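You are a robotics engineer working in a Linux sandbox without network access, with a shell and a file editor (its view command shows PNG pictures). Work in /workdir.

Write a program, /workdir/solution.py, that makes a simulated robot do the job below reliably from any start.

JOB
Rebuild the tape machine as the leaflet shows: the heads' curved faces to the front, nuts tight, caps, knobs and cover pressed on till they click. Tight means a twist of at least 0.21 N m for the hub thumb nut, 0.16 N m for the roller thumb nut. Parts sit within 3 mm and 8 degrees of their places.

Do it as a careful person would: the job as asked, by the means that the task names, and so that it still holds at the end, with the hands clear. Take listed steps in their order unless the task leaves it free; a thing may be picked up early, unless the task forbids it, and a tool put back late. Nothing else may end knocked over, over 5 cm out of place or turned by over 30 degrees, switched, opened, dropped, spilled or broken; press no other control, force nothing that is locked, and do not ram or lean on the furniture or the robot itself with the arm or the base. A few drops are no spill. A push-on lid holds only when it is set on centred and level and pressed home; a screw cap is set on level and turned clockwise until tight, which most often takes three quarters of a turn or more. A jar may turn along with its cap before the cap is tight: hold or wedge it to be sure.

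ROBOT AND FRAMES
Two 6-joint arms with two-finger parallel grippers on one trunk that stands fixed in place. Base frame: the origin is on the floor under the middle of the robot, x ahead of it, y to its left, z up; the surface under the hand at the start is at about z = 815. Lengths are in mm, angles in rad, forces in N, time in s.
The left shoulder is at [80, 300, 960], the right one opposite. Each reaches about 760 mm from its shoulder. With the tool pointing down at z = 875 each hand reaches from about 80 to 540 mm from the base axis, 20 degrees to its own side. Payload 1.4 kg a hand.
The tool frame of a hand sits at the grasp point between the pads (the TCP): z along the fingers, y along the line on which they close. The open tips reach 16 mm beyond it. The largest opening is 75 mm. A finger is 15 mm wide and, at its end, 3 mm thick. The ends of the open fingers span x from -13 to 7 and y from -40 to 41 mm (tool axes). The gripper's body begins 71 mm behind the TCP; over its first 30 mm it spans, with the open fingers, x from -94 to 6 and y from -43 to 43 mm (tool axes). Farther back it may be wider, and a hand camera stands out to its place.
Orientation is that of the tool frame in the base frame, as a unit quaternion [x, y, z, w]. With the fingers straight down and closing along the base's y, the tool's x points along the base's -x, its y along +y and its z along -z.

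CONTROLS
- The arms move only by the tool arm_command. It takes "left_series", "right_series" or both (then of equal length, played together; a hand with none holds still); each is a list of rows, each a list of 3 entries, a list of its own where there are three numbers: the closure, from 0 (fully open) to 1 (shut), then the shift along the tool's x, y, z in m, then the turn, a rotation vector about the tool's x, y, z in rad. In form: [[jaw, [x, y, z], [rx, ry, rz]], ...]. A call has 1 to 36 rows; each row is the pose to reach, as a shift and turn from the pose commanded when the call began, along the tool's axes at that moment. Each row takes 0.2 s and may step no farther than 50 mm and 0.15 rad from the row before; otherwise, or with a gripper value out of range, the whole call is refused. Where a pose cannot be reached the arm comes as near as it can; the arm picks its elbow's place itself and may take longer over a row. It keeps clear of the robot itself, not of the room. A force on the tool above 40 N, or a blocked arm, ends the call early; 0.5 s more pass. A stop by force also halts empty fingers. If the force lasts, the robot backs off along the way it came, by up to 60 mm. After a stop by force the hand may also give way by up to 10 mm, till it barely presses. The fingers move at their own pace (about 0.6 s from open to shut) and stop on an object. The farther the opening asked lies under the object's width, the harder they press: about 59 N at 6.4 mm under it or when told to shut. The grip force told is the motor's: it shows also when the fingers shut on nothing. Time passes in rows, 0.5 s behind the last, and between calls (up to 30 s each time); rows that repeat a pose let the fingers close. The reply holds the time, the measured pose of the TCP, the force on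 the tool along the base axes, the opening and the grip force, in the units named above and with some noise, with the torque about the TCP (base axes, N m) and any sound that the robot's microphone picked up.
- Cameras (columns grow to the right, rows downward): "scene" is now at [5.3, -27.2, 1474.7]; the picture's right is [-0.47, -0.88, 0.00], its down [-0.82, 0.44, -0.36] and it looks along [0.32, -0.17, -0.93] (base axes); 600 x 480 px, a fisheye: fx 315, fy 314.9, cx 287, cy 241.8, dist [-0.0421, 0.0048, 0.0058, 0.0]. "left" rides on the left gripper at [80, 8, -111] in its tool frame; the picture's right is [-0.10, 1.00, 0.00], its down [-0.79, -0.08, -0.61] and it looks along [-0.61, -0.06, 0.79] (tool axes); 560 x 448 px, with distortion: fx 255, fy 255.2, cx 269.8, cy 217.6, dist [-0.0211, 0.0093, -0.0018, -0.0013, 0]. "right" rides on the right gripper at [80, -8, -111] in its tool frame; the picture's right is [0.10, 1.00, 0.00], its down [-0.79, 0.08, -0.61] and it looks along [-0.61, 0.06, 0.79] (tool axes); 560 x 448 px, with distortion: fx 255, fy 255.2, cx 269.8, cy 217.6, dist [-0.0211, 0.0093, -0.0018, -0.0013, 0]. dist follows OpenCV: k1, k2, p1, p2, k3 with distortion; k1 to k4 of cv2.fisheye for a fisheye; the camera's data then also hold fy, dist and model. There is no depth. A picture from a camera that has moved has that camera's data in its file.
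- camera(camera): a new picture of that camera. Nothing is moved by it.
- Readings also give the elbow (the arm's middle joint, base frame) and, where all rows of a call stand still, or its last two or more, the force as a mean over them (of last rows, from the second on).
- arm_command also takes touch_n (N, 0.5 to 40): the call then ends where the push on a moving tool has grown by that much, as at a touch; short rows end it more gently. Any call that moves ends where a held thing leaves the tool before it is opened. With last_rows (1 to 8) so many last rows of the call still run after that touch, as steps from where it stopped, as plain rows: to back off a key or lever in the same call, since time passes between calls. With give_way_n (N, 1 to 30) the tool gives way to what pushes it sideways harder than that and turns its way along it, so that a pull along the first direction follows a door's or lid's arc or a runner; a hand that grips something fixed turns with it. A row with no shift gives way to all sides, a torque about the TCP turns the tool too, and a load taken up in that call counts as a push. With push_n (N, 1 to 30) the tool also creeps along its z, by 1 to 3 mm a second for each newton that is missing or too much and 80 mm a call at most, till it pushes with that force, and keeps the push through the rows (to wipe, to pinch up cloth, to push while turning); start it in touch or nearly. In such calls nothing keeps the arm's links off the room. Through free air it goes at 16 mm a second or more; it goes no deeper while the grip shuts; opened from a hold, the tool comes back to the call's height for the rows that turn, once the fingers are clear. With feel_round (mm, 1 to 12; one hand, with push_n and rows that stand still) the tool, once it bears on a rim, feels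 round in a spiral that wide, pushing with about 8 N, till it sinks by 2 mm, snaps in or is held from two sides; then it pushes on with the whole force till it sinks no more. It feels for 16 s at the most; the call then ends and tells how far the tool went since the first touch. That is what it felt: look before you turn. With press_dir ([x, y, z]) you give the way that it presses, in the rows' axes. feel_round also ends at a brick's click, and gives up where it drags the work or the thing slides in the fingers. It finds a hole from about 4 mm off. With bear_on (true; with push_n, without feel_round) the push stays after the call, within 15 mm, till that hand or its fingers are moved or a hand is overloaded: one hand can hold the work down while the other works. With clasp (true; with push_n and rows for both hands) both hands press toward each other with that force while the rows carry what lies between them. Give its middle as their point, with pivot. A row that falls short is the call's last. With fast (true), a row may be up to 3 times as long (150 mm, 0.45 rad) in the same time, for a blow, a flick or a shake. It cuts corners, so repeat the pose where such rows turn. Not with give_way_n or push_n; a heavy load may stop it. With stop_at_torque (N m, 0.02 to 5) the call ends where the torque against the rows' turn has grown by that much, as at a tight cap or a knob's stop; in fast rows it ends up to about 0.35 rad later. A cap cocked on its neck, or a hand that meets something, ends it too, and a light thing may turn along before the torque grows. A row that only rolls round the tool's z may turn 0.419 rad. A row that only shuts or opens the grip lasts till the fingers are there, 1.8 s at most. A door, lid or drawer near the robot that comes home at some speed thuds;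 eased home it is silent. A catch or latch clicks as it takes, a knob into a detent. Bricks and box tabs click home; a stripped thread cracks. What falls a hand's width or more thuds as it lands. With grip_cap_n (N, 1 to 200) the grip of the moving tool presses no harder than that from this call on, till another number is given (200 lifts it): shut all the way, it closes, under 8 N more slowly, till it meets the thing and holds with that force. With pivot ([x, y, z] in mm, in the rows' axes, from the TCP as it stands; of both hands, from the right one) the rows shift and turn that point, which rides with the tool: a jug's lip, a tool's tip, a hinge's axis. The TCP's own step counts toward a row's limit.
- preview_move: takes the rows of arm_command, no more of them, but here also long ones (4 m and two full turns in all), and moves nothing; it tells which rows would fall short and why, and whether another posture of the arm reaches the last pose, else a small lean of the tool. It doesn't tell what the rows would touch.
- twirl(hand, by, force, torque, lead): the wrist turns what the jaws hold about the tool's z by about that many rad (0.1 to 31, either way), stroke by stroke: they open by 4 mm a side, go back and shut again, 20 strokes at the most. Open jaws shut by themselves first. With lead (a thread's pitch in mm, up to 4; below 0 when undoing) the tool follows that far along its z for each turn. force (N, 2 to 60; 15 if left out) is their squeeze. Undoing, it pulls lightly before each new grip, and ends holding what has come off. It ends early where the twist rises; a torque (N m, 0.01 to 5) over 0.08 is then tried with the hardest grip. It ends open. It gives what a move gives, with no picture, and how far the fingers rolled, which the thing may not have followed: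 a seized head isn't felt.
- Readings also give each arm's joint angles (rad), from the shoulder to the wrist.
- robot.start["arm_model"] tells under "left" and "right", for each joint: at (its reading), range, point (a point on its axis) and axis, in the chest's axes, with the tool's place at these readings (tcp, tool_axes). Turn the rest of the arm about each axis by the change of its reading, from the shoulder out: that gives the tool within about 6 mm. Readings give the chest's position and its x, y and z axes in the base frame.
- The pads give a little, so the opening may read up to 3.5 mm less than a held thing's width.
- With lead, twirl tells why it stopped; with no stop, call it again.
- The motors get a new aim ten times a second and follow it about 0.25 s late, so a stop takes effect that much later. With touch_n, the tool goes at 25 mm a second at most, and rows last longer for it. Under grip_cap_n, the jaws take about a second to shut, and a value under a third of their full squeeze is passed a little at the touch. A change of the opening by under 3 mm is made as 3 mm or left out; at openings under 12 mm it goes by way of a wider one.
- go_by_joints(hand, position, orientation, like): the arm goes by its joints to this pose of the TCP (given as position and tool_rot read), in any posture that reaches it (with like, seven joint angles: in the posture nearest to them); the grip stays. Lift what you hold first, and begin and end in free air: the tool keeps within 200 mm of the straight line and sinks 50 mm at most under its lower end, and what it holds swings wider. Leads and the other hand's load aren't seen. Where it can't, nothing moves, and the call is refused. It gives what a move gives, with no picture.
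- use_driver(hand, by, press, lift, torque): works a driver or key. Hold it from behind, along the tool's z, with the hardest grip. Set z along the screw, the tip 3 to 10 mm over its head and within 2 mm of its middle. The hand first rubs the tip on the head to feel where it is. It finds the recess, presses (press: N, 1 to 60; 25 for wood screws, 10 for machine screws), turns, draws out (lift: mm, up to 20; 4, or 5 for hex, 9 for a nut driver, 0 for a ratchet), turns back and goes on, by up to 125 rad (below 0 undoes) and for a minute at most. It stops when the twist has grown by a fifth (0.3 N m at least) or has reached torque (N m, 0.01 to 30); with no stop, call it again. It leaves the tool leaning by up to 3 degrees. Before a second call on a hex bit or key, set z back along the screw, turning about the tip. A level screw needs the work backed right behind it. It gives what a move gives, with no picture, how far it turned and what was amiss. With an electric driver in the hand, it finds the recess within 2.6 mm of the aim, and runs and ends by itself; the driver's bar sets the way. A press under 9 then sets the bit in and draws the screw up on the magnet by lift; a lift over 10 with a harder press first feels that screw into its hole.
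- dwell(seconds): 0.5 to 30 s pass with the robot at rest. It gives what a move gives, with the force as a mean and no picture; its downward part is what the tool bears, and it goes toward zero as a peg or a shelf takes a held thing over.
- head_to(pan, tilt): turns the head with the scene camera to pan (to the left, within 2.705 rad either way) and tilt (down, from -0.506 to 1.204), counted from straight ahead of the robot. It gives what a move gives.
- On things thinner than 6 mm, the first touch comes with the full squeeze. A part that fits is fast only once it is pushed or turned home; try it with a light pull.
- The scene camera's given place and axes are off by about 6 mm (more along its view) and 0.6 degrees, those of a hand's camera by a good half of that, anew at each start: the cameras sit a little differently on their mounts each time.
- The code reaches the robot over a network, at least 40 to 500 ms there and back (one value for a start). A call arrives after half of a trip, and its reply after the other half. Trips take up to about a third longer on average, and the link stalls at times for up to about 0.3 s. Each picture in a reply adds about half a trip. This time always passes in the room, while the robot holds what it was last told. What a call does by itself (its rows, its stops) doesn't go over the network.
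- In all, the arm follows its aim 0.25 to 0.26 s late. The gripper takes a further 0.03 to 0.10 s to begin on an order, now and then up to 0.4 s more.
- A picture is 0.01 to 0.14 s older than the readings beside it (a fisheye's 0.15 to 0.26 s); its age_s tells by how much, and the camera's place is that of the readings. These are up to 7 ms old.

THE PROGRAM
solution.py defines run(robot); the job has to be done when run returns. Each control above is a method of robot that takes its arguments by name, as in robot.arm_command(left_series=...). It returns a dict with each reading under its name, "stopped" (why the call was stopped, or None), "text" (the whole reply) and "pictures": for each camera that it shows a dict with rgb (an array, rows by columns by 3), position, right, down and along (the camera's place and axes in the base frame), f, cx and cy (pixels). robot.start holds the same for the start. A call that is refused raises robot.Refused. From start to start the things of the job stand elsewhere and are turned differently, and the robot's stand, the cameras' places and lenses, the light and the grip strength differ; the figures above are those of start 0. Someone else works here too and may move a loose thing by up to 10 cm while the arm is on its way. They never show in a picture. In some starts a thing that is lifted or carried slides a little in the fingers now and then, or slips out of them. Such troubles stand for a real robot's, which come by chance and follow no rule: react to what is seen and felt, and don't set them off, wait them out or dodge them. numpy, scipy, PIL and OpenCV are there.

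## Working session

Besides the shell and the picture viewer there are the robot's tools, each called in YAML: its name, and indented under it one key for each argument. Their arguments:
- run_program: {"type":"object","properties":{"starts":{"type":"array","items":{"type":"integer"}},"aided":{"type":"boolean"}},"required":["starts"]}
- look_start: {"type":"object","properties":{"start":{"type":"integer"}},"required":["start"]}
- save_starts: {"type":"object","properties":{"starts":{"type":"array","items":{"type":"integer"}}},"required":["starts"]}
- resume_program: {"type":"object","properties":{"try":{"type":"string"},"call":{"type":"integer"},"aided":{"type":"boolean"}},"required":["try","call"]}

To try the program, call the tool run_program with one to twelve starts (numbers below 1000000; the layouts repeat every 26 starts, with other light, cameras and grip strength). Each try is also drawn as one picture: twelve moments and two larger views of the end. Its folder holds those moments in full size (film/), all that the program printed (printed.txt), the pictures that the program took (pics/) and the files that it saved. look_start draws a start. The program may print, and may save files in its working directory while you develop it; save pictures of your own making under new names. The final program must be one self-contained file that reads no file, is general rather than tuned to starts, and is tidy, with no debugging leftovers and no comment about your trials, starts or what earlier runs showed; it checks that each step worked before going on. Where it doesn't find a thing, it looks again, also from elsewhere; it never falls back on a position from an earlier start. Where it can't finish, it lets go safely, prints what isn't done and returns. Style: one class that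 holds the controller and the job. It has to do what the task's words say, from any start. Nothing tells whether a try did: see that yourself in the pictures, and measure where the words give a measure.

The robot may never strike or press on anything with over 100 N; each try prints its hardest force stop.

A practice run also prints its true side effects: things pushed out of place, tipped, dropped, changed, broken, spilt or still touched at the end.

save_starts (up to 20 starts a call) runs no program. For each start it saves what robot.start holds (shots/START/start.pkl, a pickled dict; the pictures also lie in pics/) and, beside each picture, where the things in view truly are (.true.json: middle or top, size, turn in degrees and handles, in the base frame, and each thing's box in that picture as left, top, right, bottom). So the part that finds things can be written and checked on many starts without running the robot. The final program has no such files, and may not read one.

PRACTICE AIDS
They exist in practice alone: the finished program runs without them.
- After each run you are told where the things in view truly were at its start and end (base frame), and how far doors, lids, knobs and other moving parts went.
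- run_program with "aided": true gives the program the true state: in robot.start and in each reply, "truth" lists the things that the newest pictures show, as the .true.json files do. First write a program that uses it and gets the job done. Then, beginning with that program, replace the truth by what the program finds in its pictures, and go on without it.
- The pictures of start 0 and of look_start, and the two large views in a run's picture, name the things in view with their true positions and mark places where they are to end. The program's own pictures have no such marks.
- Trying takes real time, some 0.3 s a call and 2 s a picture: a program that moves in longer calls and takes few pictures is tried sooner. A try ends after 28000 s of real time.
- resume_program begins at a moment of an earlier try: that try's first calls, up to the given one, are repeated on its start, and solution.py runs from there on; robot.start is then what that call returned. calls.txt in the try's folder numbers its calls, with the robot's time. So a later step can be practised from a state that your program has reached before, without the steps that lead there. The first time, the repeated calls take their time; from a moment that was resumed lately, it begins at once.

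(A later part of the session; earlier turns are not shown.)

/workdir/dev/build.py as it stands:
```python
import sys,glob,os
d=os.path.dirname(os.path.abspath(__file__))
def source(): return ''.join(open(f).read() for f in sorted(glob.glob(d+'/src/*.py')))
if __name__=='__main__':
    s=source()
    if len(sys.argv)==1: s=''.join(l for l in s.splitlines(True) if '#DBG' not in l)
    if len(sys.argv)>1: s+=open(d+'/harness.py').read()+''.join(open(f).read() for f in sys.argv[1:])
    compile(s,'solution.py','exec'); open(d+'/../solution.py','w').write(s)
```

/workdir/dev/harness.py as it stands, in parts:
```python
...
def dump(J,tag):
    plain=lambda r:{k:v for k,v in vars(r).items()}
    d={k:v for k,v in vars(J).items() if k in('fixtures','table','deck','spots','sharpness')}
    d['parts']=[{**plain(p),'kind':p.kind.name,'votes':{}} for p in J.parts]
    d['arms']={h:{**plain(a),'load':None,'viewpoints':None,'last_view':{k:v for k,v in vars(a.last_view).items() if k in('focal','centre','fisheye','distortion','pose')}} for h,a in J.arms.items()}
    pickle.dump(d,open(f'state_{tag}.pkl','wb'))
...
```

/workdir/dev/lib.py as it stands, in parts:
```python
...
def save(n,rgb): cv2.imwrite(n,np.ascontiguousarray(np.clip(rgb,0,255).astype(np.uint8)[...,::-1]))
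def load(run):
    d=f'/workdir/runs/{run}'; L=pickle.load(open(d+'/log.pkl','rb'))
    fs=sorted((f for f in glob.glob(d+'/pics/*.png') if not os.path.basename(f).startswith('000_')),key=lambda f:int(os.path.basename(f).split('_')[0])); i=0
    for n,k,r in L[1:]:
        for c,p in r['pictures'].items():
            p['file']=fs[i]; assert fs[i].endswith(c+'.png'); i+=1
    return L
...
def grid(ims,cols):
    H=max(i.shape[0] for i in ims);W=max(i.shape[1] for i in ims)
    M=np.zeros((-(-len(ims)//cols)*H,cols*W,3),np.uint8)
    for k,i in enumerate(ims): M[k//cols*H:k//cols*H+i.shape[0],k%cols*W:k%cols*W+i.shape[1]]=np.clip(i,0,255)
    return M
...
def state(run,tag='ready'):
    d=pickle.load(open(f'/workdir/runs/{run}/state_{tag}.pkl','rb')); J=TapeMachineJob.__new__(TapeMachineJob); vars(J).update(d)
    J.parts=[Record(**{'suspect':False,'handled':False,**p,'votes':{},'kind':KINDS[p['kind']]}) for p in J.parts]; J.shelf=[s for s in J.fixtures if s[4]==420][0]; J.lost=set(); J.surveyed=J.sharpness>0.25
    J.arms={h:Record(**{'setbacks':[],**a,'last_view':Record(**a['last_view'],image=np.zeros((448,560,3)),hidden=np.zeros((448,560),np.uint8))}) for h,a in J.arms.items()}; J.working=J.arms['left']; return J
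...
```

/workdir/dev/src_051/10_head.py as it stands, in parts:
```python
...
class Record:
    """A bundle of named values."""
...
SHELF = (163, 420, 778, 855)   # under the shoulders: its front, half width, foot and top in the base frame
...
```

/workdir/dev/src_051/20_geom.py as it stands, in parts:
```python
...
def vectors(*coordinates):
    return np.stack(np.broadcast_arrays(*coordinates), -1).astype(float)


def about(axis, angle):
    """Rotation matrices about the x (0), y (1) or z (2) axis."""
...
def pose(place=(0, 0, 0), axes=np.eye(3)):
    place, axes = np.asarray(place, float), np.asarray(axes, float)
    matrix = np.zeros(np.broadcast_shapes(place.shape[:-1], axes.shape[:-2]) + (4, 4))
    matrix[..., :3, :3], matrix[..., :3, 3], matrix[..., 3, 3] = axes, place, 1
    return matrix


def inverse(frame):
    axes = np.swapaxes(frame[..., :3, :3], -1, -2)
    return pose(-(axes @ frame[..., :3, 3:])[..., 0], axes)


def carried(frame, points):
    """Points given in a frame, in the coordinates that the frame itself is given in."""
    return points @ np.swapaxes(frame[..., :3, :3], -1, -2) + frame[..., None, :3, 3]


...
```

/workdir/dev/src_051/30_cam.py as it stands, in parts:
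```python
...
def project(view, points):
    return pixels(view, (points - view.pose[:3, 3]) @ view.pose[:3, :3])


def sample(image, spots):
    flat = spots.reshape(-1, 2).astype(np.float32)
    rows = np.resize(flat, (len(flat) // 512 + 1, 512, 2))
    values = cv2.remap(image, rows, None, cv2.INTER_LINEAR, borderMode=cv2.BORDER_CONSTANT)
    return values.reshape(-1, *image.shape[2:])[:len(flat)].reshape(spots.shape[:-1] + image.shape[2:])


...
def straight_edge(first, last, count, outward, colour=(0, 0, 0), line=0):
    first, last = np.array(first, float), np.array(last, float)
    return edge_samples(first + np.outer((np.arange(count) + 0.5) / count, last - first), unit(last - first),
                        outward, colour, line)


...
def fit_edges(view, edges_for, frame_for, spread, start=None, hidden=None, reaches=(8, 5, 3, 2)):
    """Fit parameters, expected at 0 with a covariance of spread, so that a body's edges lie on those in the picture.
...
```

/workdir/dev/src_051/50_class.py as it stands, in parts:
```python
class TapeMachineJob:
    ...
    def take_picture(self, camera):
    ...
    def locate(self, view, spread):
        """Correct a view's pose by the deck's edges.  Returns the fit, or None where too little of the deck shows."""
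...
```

View /workdir/dev/m.png

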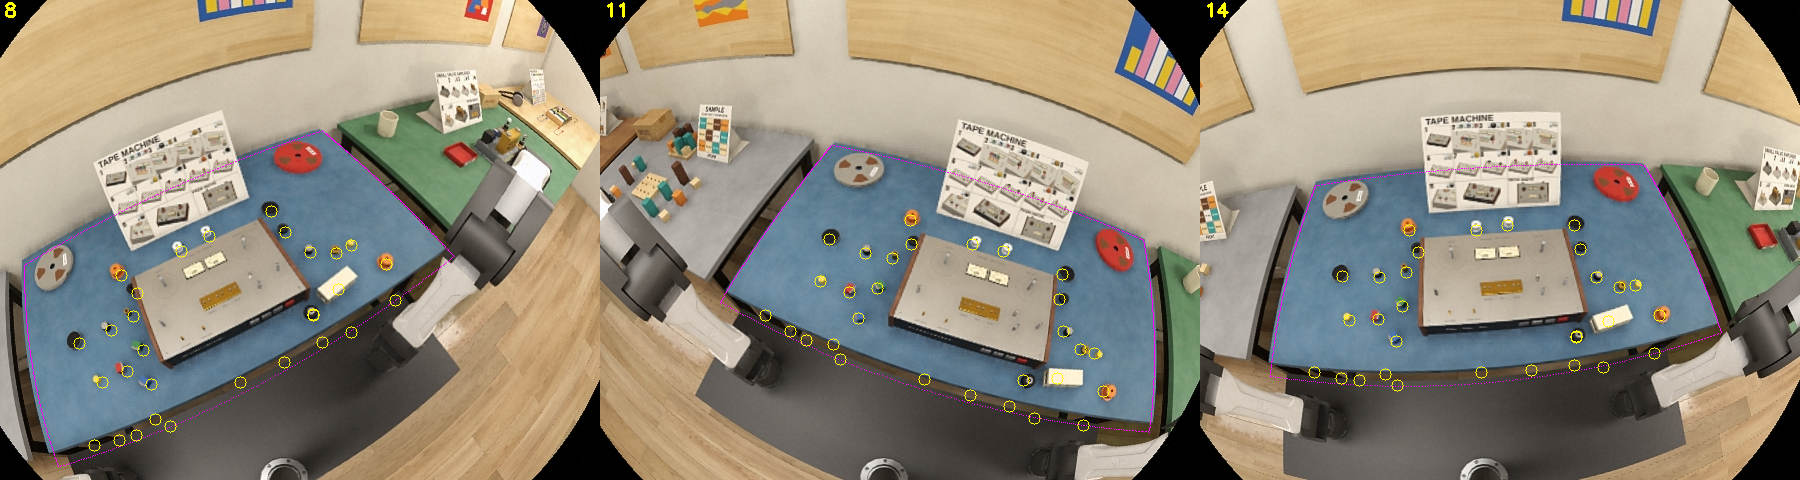

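```bash
cd /workdir/dev; export OMP_NUM_THREADS=1; cat > t141.py <<'E'
from lib import *
rows=[]
for d in sorted(glob.glob('/workdir/runs/0[345]*/state_ready.pkl')):
    run=d.split('/')[-2]
    try: J=state(run)
    except Exception as e: continue
    s=carried(J.deck,np.array([[J.shelf[0],J.shelf[1],0]]))[0]
    x,y,yaw,dd,w=J.table[:5]; C=carried(J.deck,vectors([1,1,-1,-1],[1,-1,1,-1],0)*(dd,w,0)@about(2,yaw).T+(x,y,0))
    rows.append((int(run.split('start')[1])%26,round(s[0],1),round(C[:,0].min()),round(J.deck[0,3]),run[:3]+'/'+run.split('start')[1]))
import collections
by=collections.defaultdict(list)
for r in rows: by[r[0]].append(f'{r[1]}({r[2]},{r[3]})')
for k in sorted(by): print(k,' '.join(by[k]))
E
python3 t141.py
```

```text
0 0.0(201,419) 13.0(216,435)
1 0.0(244,465) 0.9(247,474) -1.3(246,471) -1.3(246,471) 8.2(255,480)
2 0.0(143,321) 0.0(146,320) 0.0(149,332) 0.0(149,318) 0.0(147,324) 0.0(144,325) 0.0(143,320) 0.0(146,320) 8.6(151,332) 0.6(149,323) 3.9(144,326) -3.4(141,320) 8.7(151,332) -5.2(139,318) 1.1(150,324) 3.0(145,327) 3.9(144,325) -3.3(139,321) -3.4(141,320) -5.5(141,317) 0.5(147,325) -2.8(144,321) 7.6(153,331) 6.4(144,330)
3 0.0(309,530) 0.0(288,510) 5.9(307,529) 5.5(306,528) 2.8(303,525)
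4 0.0(249,469) 10.5(259,483) 6.3(254,479)
5 -0.0(200,418) -0.4(200,420) 15.3(167,418) 7.1(151,408) 6.9(150,408) 7.1(151,408) 9.0(211,429)
6 7.3(152,381) 5.3(152,378) -6.2(139,366) -1.9(143,372) 9.9(162,382)
7 0.0(249,470) 1.0(252,473) 14.4(260,487)
8 0.0(257,478) 2.1(249,474)
9 0.0(294,517) 3.3(302,525) 10.6(312,533) -4.8(292,517)
10 -0.0(145,368) 10.4(151,384) -8.0(138,365) -5.0(136,367) -0.2(147,372) -0.2(147,372)
11 -0.0(200,425) 0.9(207,423) 4.7(210,427) -8.2(198,414)
12 -0.0(209,426) 0.0(202,425) 8.9(216,431) 8.1(156,410)
13 0.0(203,420) 10.5(213,432) 5.0(211,427)
14 -0.0(248,474) 10.2(261,482) 10.4(262,482)
15 -0.0(211,429) 2.5(206,425) 0.6(206,423) 1.9(208,425)
16 0.0(304,524) 13.7(309,536) -0.8(299,521)
17 1.6(252,473) -2.8(247,468) -8.0(238,465) -15.6(233,458)
18 3.1(209,426) -1.8(204,420)
19 4.3(250,479) 5.2(255,476) 11.0(252,481) 5.7(261,477)
20 0.0(146,369) -4.5(138,369) 7.7(153,381)
21 0.0(210,426) 2.9(204,423) -1.9(202,422) -5.7(201,417)
22 0.0(208,424) 10.6(215,433) 10.6(215,433) 12.3(219,435)
23 1.5(299,523) 4.5(306,527) 8.0(309,530) -4.6(292,518)
24 0.0(203,421) 9.6(214,434)
25 0.0(144,364) -2.2(138,370) -1.9(144,371) 6.3(152,378)
```

```bash
cd /workdir/dev; export OMP_NUM_THREADS=1; cat > t142.py <<'E'
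from lib import *
out=[]
for d in sorted(glob.glob('/workdir/runs/0[345]*/state_ready.pkl')):
    run=d.split('/')[-2]
    try: J=state(run); L=pickle.load(open(f'/workdir/runs/{run}/log.pkl','rb'))
    except Exception as e: continue
    i=[k for k,(n,a,r) in enumerate(L) if n=='camera'][0]; p=L[i][2]['pictures']['scene']
    f=sorted((f for f in glob.glob(f'/workdir/runs/{run}/pics/*scene.png') if not os.path.basename(f).startswith('000_')),key=lambda f:int(os.path.basename(f).split('_')[0]))[0]
    class R:
        def camera(s,camera): return {'pictures':{'scene':{**p,'rgb':cv2.imread(f)[...,::-1]}}}
    J.robot=R(); v=J.take_picture('scene'); v.pose=inverse(J.deck)@v.told
    if not J.locate(v,np.diag([8]*3+[0.015]*3)**2): print('unlocated',run); continue
    v.image=v.image.astype(np.uint8)
    out.append((run,J.deck,J.shelf,vars(v)))
pickle.dump(out,open('shelves.pkl','wb')); print(len(out))
E
python3 t142.py; cat > t143.py <<'E'
from lib import *
S=pickle.load(open('shelves.pkl','rb')); strips=[]
for run,deck,shelf,w in S:
    lay=int(run.split('start')[1])%26
    if lay not in (5,12,6,2,22) or run<'037': continue
    v=Record(**w); v.image=v.image.astype(np.float32)
    P=carried(inverse(deck),vectors(163+np.arange(40,-40,-1.0)[:,None],np.arange(260,-260,-1.5)[None],855))
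    im=np.ascontiguousarray(np.clip(sample(v.image,project(v,P))*1.6,0,255).astype(np.uint8)); s=carried(deck,np.array([[*shelf[:2],0]]))[0,0]
    im[int(round(40-s)),:20]=(255,0,255); cv2.putText(im,f'{run} L{lay}',(2,76),0,.35,(255,255,0),1); strips.append(np.pad(im,((2,2),(2,2),(0,0))))
save('m.png',grid(strips[:40],4))
E
python3 t143.py
```

```text
118
```

```bash
cd /workdir/dev; ls src; ls -d src_0* | tail -5; ls final_*; grep -n "def find_shelf" -A48 src/50_class.py
```

```text
10_head.py
20_geom.py
30_cam.py
40_models.py
45_find.py
50_class.py
55_see.py
60_plan.py
70_act.py
75_rake.py
80_job.py
src_038
src_040
src_045
src_049
src_051
final_034.py
final_038.py
final_040.py
final_045.py
284:    def find_shelf(self, view):
285-        """The robot's shelf as a solid, placed by its front edge in a picture."""
286-        def base_for(values):
287-            return inverse(self.deck) @ pose(vectors(values[..., 0], 0, 0), about(2, values[..., 1]))
288-
289-        front, wide, foot, top = SHELF
290-        edges = straight_edge((front, -260, top), (front, 260, top), 120, (1, 0, 0))
291-        fit = max((fit_edges(view, lambda eye: edges, base_for, np.diag([8, 0.015]) ** 2, (x, 0), reaches=(3, 3, 2))
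292-                   for x in (0, -6, 6, -12, 12)), key=lambda fit: fit.hits)
293-        base = base_for(fit.values * (fit.share > 0.8))
294-        return block(*base[:2, 3], front, wide, foot - PANEL_HEIGHT, top - PANEL_HEIGHT, heading_of(base))
295-
```

View /workdir/dev/m.png

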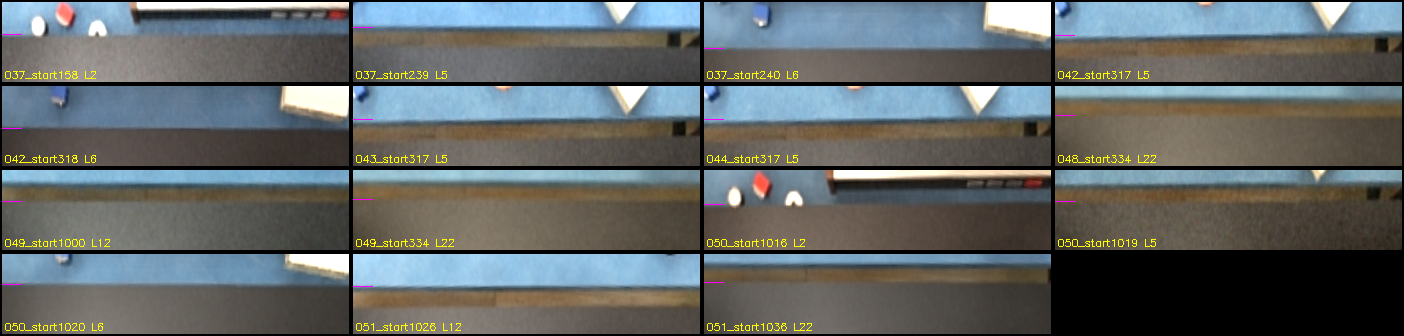

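```bash
cd /workdir/dev; cat t143.py | head -40; grep -n "def fit_edges" -A52 src/*.py | cut -d- -f3- | head -80; grep -n "^SHELF" src/*.py; grep -n "def straight_edge" -A10 src/*.py | cut -d- -f3-
```

```text
from lib import *
S=pickle.load(open('shelves.pkl','rb')); strips=[]
for run,deck,shelf,w in S:
    lay=int(run.split('start')[1])%26
    if lay not in (5,12,6,2,22) or run<'037': continue
    v=Record(**w); v.image=v.image.astype(np.float32)
    P=carried(inverse(deck),vectors(163+np.arange(40,-40,-1.0)[:,None],np.arange(260,-260,-1.5)[None],855))
    im=np.ascontiguousarray(np.clip(sample(v.image,project(v,P))*1.6,0,255).astype(np.uint8)); s=carried(deck,np.array([[*shelf[:2],0]]))[0,0]
    im[int(round(40-s)),:20]=(255,0,255); cv2.putText(im,f'{run} L{lay}',(2,76),0,.35,(255,255,0),1); strips.append(np.pad(im,((2,2),(2,2),(0,0))))
save('m.png',grid(strips[:40],4))
src/30_cam.py:121:def fit_edges(view, edges_for, frame_for, spread, start=None, hidden=None, reaches=(8, 5, 3, 2)):
    """Fit parameters, expected at 0 with a covariance of spread, so that a body's edges lie on those in the picture.

    frame_for gives the body's pose for parameters; edges_for gives its edges for the camera's place in its frame.
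    """
    prior = np.linalg.inv(spread)
    values = np.zeros(len(prior)) if start is None else np.array(start, float)
    nudges = np.sqrt(np.diag(spread)) * 1e-3
    fit = Record(values=values, spread=spread, hits=0, seen=0, share=0.0, information=0 * prior)
    for reach in reaches:
        frame = frame_for(values)
        edges = edges_for((inverse(frame) @ view.pose)[:3, 3])
        edges = edges[in_sight(view, carried(frame, edges[:, :3]), hidden)]
        if len(edges) < 8:
            return fit
        spots, normals = edges_in_picture(view, edges, frame)
        offsets, strengths = seek_edges(view, edges, spots, normals, reach)
        found = spots + offsets[:, None] * normals
        for _ in range(4):
            guesses = values + np.vstack([0 * nudges, np.diag(nudges)])
            misses = ((found - project(view, carried(frame_for(guesses), edges[:, :3]))) * normals).sum(-1)
            slopes = (misses[0] - misses[1:]) / nudges[:, None]
            weights = (strengths > 0.1) / (1 + (misses[0] / max(0.6, reach / 2 - 0.5)) ** 2) ** 2 / 0.6 ** 2
            information = (slopes * weights) @ slopes.T
            values = values + np.linalg.solve(information + prior, slopes @ (weights * misses[0]) - prior @ values)
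    hits = int(((np.abs(misses[0]) < 1) & (strengths > 0.1)).sum())
    return Record(values=values, spread=np.linalg.inv(information + prior), hits=hits, seen=len(edges),
                  share=hits / len(edges), information=information)


def search_edges(view, edges, frame_for, spread):
    """A first guess for fit_edges when the body may be far from where it is expected."""
    edges = edges[(edges[:, 12] == 0) & in_sight(view, carried(frame_for(np.zeros(len(spread))), edges[:, :3]), 0 * view.hidden)]
    best = np.zeros((1, len(spread)))
    if len(edges) < 8:
        return best[0]
    edges = edges[::1 + len(edges) // 200]
    normals = edges_in_picture(view, edges, frame_for(best[0]))[1]
    random = np.random.default_rng(0)
    for blur, scale, count, kept in ((4, 1.1, 4000, 30), (3, 0.4, 2500, 15), (2, 0.2, 1500, 5), (1.3, 0.08, 800, 1)):
        image = cv2.GaussianBlur(view.image, (0, 0), blur)
        gain = (view.hidden == 0)[..., None] * blur * 0.3 / (image.mean(2, keepdims=True) + 15)
        guesses = best[random.integers(len(best), size=count)]
        guesses = guesses + scale * random.normal(size=guesses.shape) @ np.linalg.cholesky(spread).T
        spots = project(view, carried(frame_for(guesses), edges[:, :3]))
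        right, down = ((sample((cv2.Sobel(image, -1, *order) * gain).astype(np.float32), spots) * edges[:, 9:12]).sum(2)
                       for order in ((1, 0), (0, 1)))
        match = right * normals[:, 0] + down * normals[:, 1] - 1.5 * np.abs(right * normals[:, 1] - down * normals[:, 0])
        best = guesses[np.argsort(-np.clip(match, 0, 0.6).sum(1))[:kept]]
    return best[0]

src/10_head.py:108:SHELF = (163, 420, 778, 855)   # under the shoulders: its front, half width, foot and top in the base frame
src/30_cam.py:63:def straight_edge(first, last, count, outward, colour=(0, 0, 0), line=0):
    first, last = np.array(first, float), np.array(last, float)
    return edge_samples(first + np.outer((np.arange(count) + 0.5) / count, last - first), unit(last - first),
                        outward, colour, line)


def deck_edges(eye):
    """The edges of the deck that are seen from a place, sampled the more closely the nearer they are."""
    red, blue, grey, cool = (1, 0, 0), (0, 0, 1), np.array([0.3, 0.5, 0.2]), (-1, 0, 1)
    edges = [straight_edge((124.3, -182, 0), (124.3, 182, 0), 180, (-1, 0, 0), red),
             straight_edge((-124.7, -182, 0), (-124.7, 182, 0), 180, (1, 0, 0), red)]
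```

```bash
cd /workdir/dev; cat src/30_cam.py | head -90; cat t141.py
```

```text
# ----------------------------------------------------------------------------------------------------------- cameras

def pixels(view, points):
    """Where points given in the camera's own frame appear in its picture."""
    x, y, z = np.moveaxis(points, -1, 0)
    k = view.distortion
    if view.fisheye:
        radius = np.hypot(x, y) + 1e-9
        angle = np.arctan2(radius, z)
        scale = angle * np.polyval([k[3], k[2], k[1], k[0], 1], angle ** 2) / radius
        return np.stack([x * scale, y * scale], -1) * view.focal + view.centre
    depth = np.maximum(z, np.hypot(x, y) / 3 + 1e-9)
    x, y = x / depth, y / depth
    r2 = x * x + y * y
    scale = 1 + r2 * (k[0] + r2 * (k[1] + r2 * k[4]))
    return np.stack([x * scale + 2 * k[2] * x * y + k[3] * (r2 + 2 * x * x),
                     y * scale + 2 * k[3] * x * y + k[2] * (r2 + 2 * y * y)], -1) * view.focal + view.centre


def project(view, points):
    return pixels(view, (points - view.pose[:3, 3]) @ view.pose[:3, :3])


def sample(image, spots):
    flat = spots.reshape(-1, 2).astype(np.float32)
    rows = np.resize(flat, (len(flat) // 512 + 1, 512, 2))
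    values = cv2.remap(image, rows, None, cv2.INTER_LINEAR, borderMode=cv2.BORDER_CONSTANT)
    return values.reshape(-1, *image.shape[2:])[:len(flat)].reshape(spots.shape[:-1] + image.shape[2:])


def in_sight(view, points, hidden=None):
    spots = np.round(project(view, points)).astype(int)
    rows, columns = view.image.shape[:2]
    inside = (spots > 3).all(-1) & (spots < (columns - 4, rows - 4)).all(-1)
    hidden = view.hidden if hidden is None else hidden
    return inside & (hidden[np.clip(spots[..., 1], 0, rows - 1), np.clip(spots[..., 0], 0, columns - 1)] == 0)


def outlines(view, bodies, margin=0):
    """A mask of what convex bodies, each given by its corners, cover in the picture."""
    mask = np.zeros(view.image.shape[:2], np.uint8)
    for corners in bodies:
        if ((corners - view.pose[:3, 3]) @ view.pose[:3, 2]).max() > 0:
            hull = cv2.convexHull(np.round(project(view, corners) * 8).astype(np.int32))
            cv2.fillConvexPoly(mask, hull, 1, shift=3)
    return cv2.dilate(mask, cv2.getStructuringElement(cv2.MORPH_ELLIPSE, (2 * margin + 1,) * 2))


def plan_grid(low, high, step, height):
    return vectors(np.arange(low[0], high[0], step)[:, None], np.arange(low[1], high[1], step)[None], height)


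# ------------------------------------------------------------------------------------------------------ edge fitting
# An edge sample is a row of: place (3), direction along the edge (3), direction to its outer side (3), the weights of
# red, green and blue in what rises toward that side (3; all 0: any change of colour), and 1 for a thin dark line.

def edge_samples(places, along, outward, colour=(0, 0, 0), line=0):
    columns = [np.broadcast_to(np.asarray(c, float), np.shape(places)) for c in (places, along, outward, colour)]
    return np.column_stack(columns + [np.full(len(places), line)])


def straight_edge(first, last, count, outward, colour=(0, 0, 0), line=0):
    first, last = np.array(first, float), np.array(last, float)
    return edge_samples(first + np.outer((np.arange(count) + 0.5) / count, last - first), unit(last - first),
                        outward, colour, line)


def deck_edges(eye):
    """The edges of the deck that are seen from a place, sampled the more closely the nearer they are."""
    red, blue, grey, cool = (1, 0, 0), (0, 0, 1), np.array([0.3, 0.5, 0.2]), (-1, 0, 1)
    edges = [straight_edge((124.3, -182, 0), (124.3, 182, 0), 180, (-1, 0, 0), red),
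             straight_edge((-124.7, -182, 0), (-124.7, 182, 0), 180, (1, 0, 0), red)]
    blocks = [(-40.1, 0, 16.93, 49.94, 0, 3.56, blue)]
    for side in (1, -1):
        blocks += [(59.9, side * 29.94, 17.24, 27.27, 0, 3.69, grey), (59.96, side * 29.94, 15.15, 25.2, 2.71, 2.71, -grey)]
        for y, near, far, count, sense, colour in ((187.52, 0, 1.44, 120, -1, blue), (199.64, 1.44, TABLE + 5, 60, 1, cool)):
            z = near if side * eye[1] < y else far
            edges.append(straight_edge((-120, side * y, z), (120, side * y, z), count, (0, side * sense, 0), colour))
        ring = circle(120)
        edges.append(edge_samples(ring * 35.83 + (55, side * 115, 0), np.cross(ring, UP), ring, grey, 1))
    for x, y, deep, wide, foot, top, colour in blocks:
        for side in (1, -1):
            z = foot if side * (eye[0] - x) > deep else top
            edges.append(straight_edge((x + side * deep, y - wide + 2.5, z), (x + side * deep, y + wide - 2.5, z),
                                       int(wide / 0.8), (side, 0, 0), colour))
            z = foot if side * (eye[1] - y) > wide else top
            edges.append(straight_edge((x - deep + 2.5, y + side * wide, z), (x + deep - 2.5, y + side * wide, z),
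                                       int(deep / 0.7), (0, side, 0), colour))
    edges = np.vstack(edges)
from lib import *
rows=[]
for d in sorted(glob.glob('/workdir/runs/0[345]*/state_ready.pkl')):
    run=d.split('/')[-2]
    try: J=state(run)
    except Exception as e: continue
    s=carried(J.deck,np.array([[J.shelf[0],J.shelf[1],0]]))[0]
    x,y,yaw,dd,w=J.table[:5]; C=carried(J.deck,vectors([1,1,-1,-1],[1,-1,1,-1],0)*(dd,w,0)@about(2,yaw).T+(x,y,0))
    rows.append((int(run.split('start')[1])%26,round(s[0],1),round(C[:,0].min()),round(J.deck[0,3]),run[:3]+'/'+run.split('start')[1]))
import collections
by=collections.defaultdict(list)
for r in rows: by[r[0]].append(f'{r[1]}({r[2]},{r[3]})')
for k in sorted(by): print(k,' '.join(by[k]))
```

```bash
cd /workdir/dev; export OMP_NUM_THREADS=1; cat > t144.py <<'EOF'
from lib import *
import collections
S=pickle.load(open('shelves.pkl','rb')); by=collections.defaultdict(list)
for run,deck,shelf,w in S:
    lay=int(run.split('start')[1])%26
    v=Record(**w); v.image=v.image.astype(np.float32)
    def base_for(values): return inverse(deck) @ pose(vectors(values[..., 0], 0, 0), about(2, values[..., 1]))
    front, wide, foot, top = SHELF
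    edges = straight_edge((front, -260, top), (front, 260, top), 120, (1, 0, 0))
    fits=[fit_edges(v, lambda eye: edges, base_for, np.diag([8, 0.015]) ** 2, (x, 0), reaches=(3, 3, 2)) for x in (0, -6, 6, -12, 12)]
    old=max(fits,key=lambda f:f.hits); o=old.values[0]*(old.share>.8)
    good=[f for f in fits if f.share>.8]
    n=min((f.values[0] for f in good),default=0)
    by[lay].append(f'{o-deck[0,3]:.0f}' + (f'->{n-deck[0,3]:.0f}' if abs(n-o)>1.5 else '')+('' if good else '!'))
for k in sorted(by): print(k,' '.join(by[k]))
EOF
python3 t144.py
```

```text
0 -422 -422
1 -471 -473 -472 -472 -472
2 -323 -324 -324 -324 -323 -321 -323 -323 -324 -323 -322 -324 -324 -324 -323 -324 -322 -324 -324 -323 -324 -324 -323 -324
3 -522 -522 -523 -522 -523
4 -472 -472 -473
5 -420 -421 -403->-422 -401->-420 -401->-420 -401->-420 -420
6 -374 -373 -372 -373 -373
7 -472 -472 -472
8 -471 -472
9 -522 -522 -522 -522
10 -373 -374 -373 -372 -373 -373
11 -422 -422 -422 -422
12 -422 -421 -422 -402->-422
13 -404->-423 -422 -422
14 -472 -472 -472
15 -422 -422 -422 -423
16 -522 -523 -522
17 -472 -471 -473 -474
18 -423 -422
19 -474 -471 -470 -471
20 -373 -374 -373
21 -421 -420 -424 -423
22 -422 -422 -422 -423
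23 -522 -522 -522 -522
24 -422 -424
25 -374 -372 -373 -372
```

```bash
cd /workdir/dev; python3 - <<'EOF'
p='src/50_class.py'; s=open(p).read()
old='''        fit = max((fit_edges(view, lambda eye: edges, base_for, np.diag([8, 0.015]) ** 2, (x, 0), reaches=(3, 3, 2))
                   for x in (0, -6, 6, -12, 12)), key=lambda fit: fit.hits)
        base = base_for(fit.values * (fit.share > 0.8))
'''
new='''        fits = [fit_edges(view, lambda eye: edges, base_for, np.diag([8, 0.015]) ** 2, (x, 0), reaches=(3, 3, 2))
                for x in (0, -6, 6, -12, 12)]
        base = base_for(min((fit.values for fit in fits if fit.share > 0.8), key=lambda values: values[0], default=np.zeros(2)))
'''
assert old in s
s=s.replace(old,new).replace('''"""The robot's shelf as a solid, placed by its front edge in a picture."""''','''"""The robot's shelf as a solid, placed by the nearest long edge in a picture; the table's edge may show beyond it."""''')
open(p,'w').write(s)
EOF
python3 build.py; cd ..; awk '{ if (length>m) m=length } END {print m, NR}' solution.py; python3 -m pyflakes solution.py 2>&1 | head; python3 - <<'EOF'
import ast,re,collections
s=open('/workdir/solution.py').read(); t=ast.parse(s)
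names=[n.name for n in ast.walk(t) if isinstance(n,(ast.FunctionDef,ast.ClassDef))]+[x.id for n in t.body if isinstance(n,ast.Assign) for tt in n.targets for x in ast.walk(tt) if isinstance(x,ast.Name)]
print([n for n in names if len(re.findall(r'\b'+n+r'\b',s))<2])
print([n.name for n in t.body if isinstance(n,ast.ClassDef)])
print(re.findall(r'open\(|pickle|truth|imwrite|np\.save',s))
EOF
grep -n "print(" solution.py; cp solution.py dev/final_052.py; rm -rf dev/src_052; cp -r dev/src dev/src_052
```

```text
148 2663
python3.13: No module named pyflakes
[]
['Record', 'Trouble', 'TapeMachineJob']
[]
2609:            print(f"Trying again: {trouble}.")
2653:            print("The tape machine is rebuilt.")
2655:            print(f"Stopped: {trouble}.  Not done: {', '.join(name for name, _, _ in steps)}.")
```

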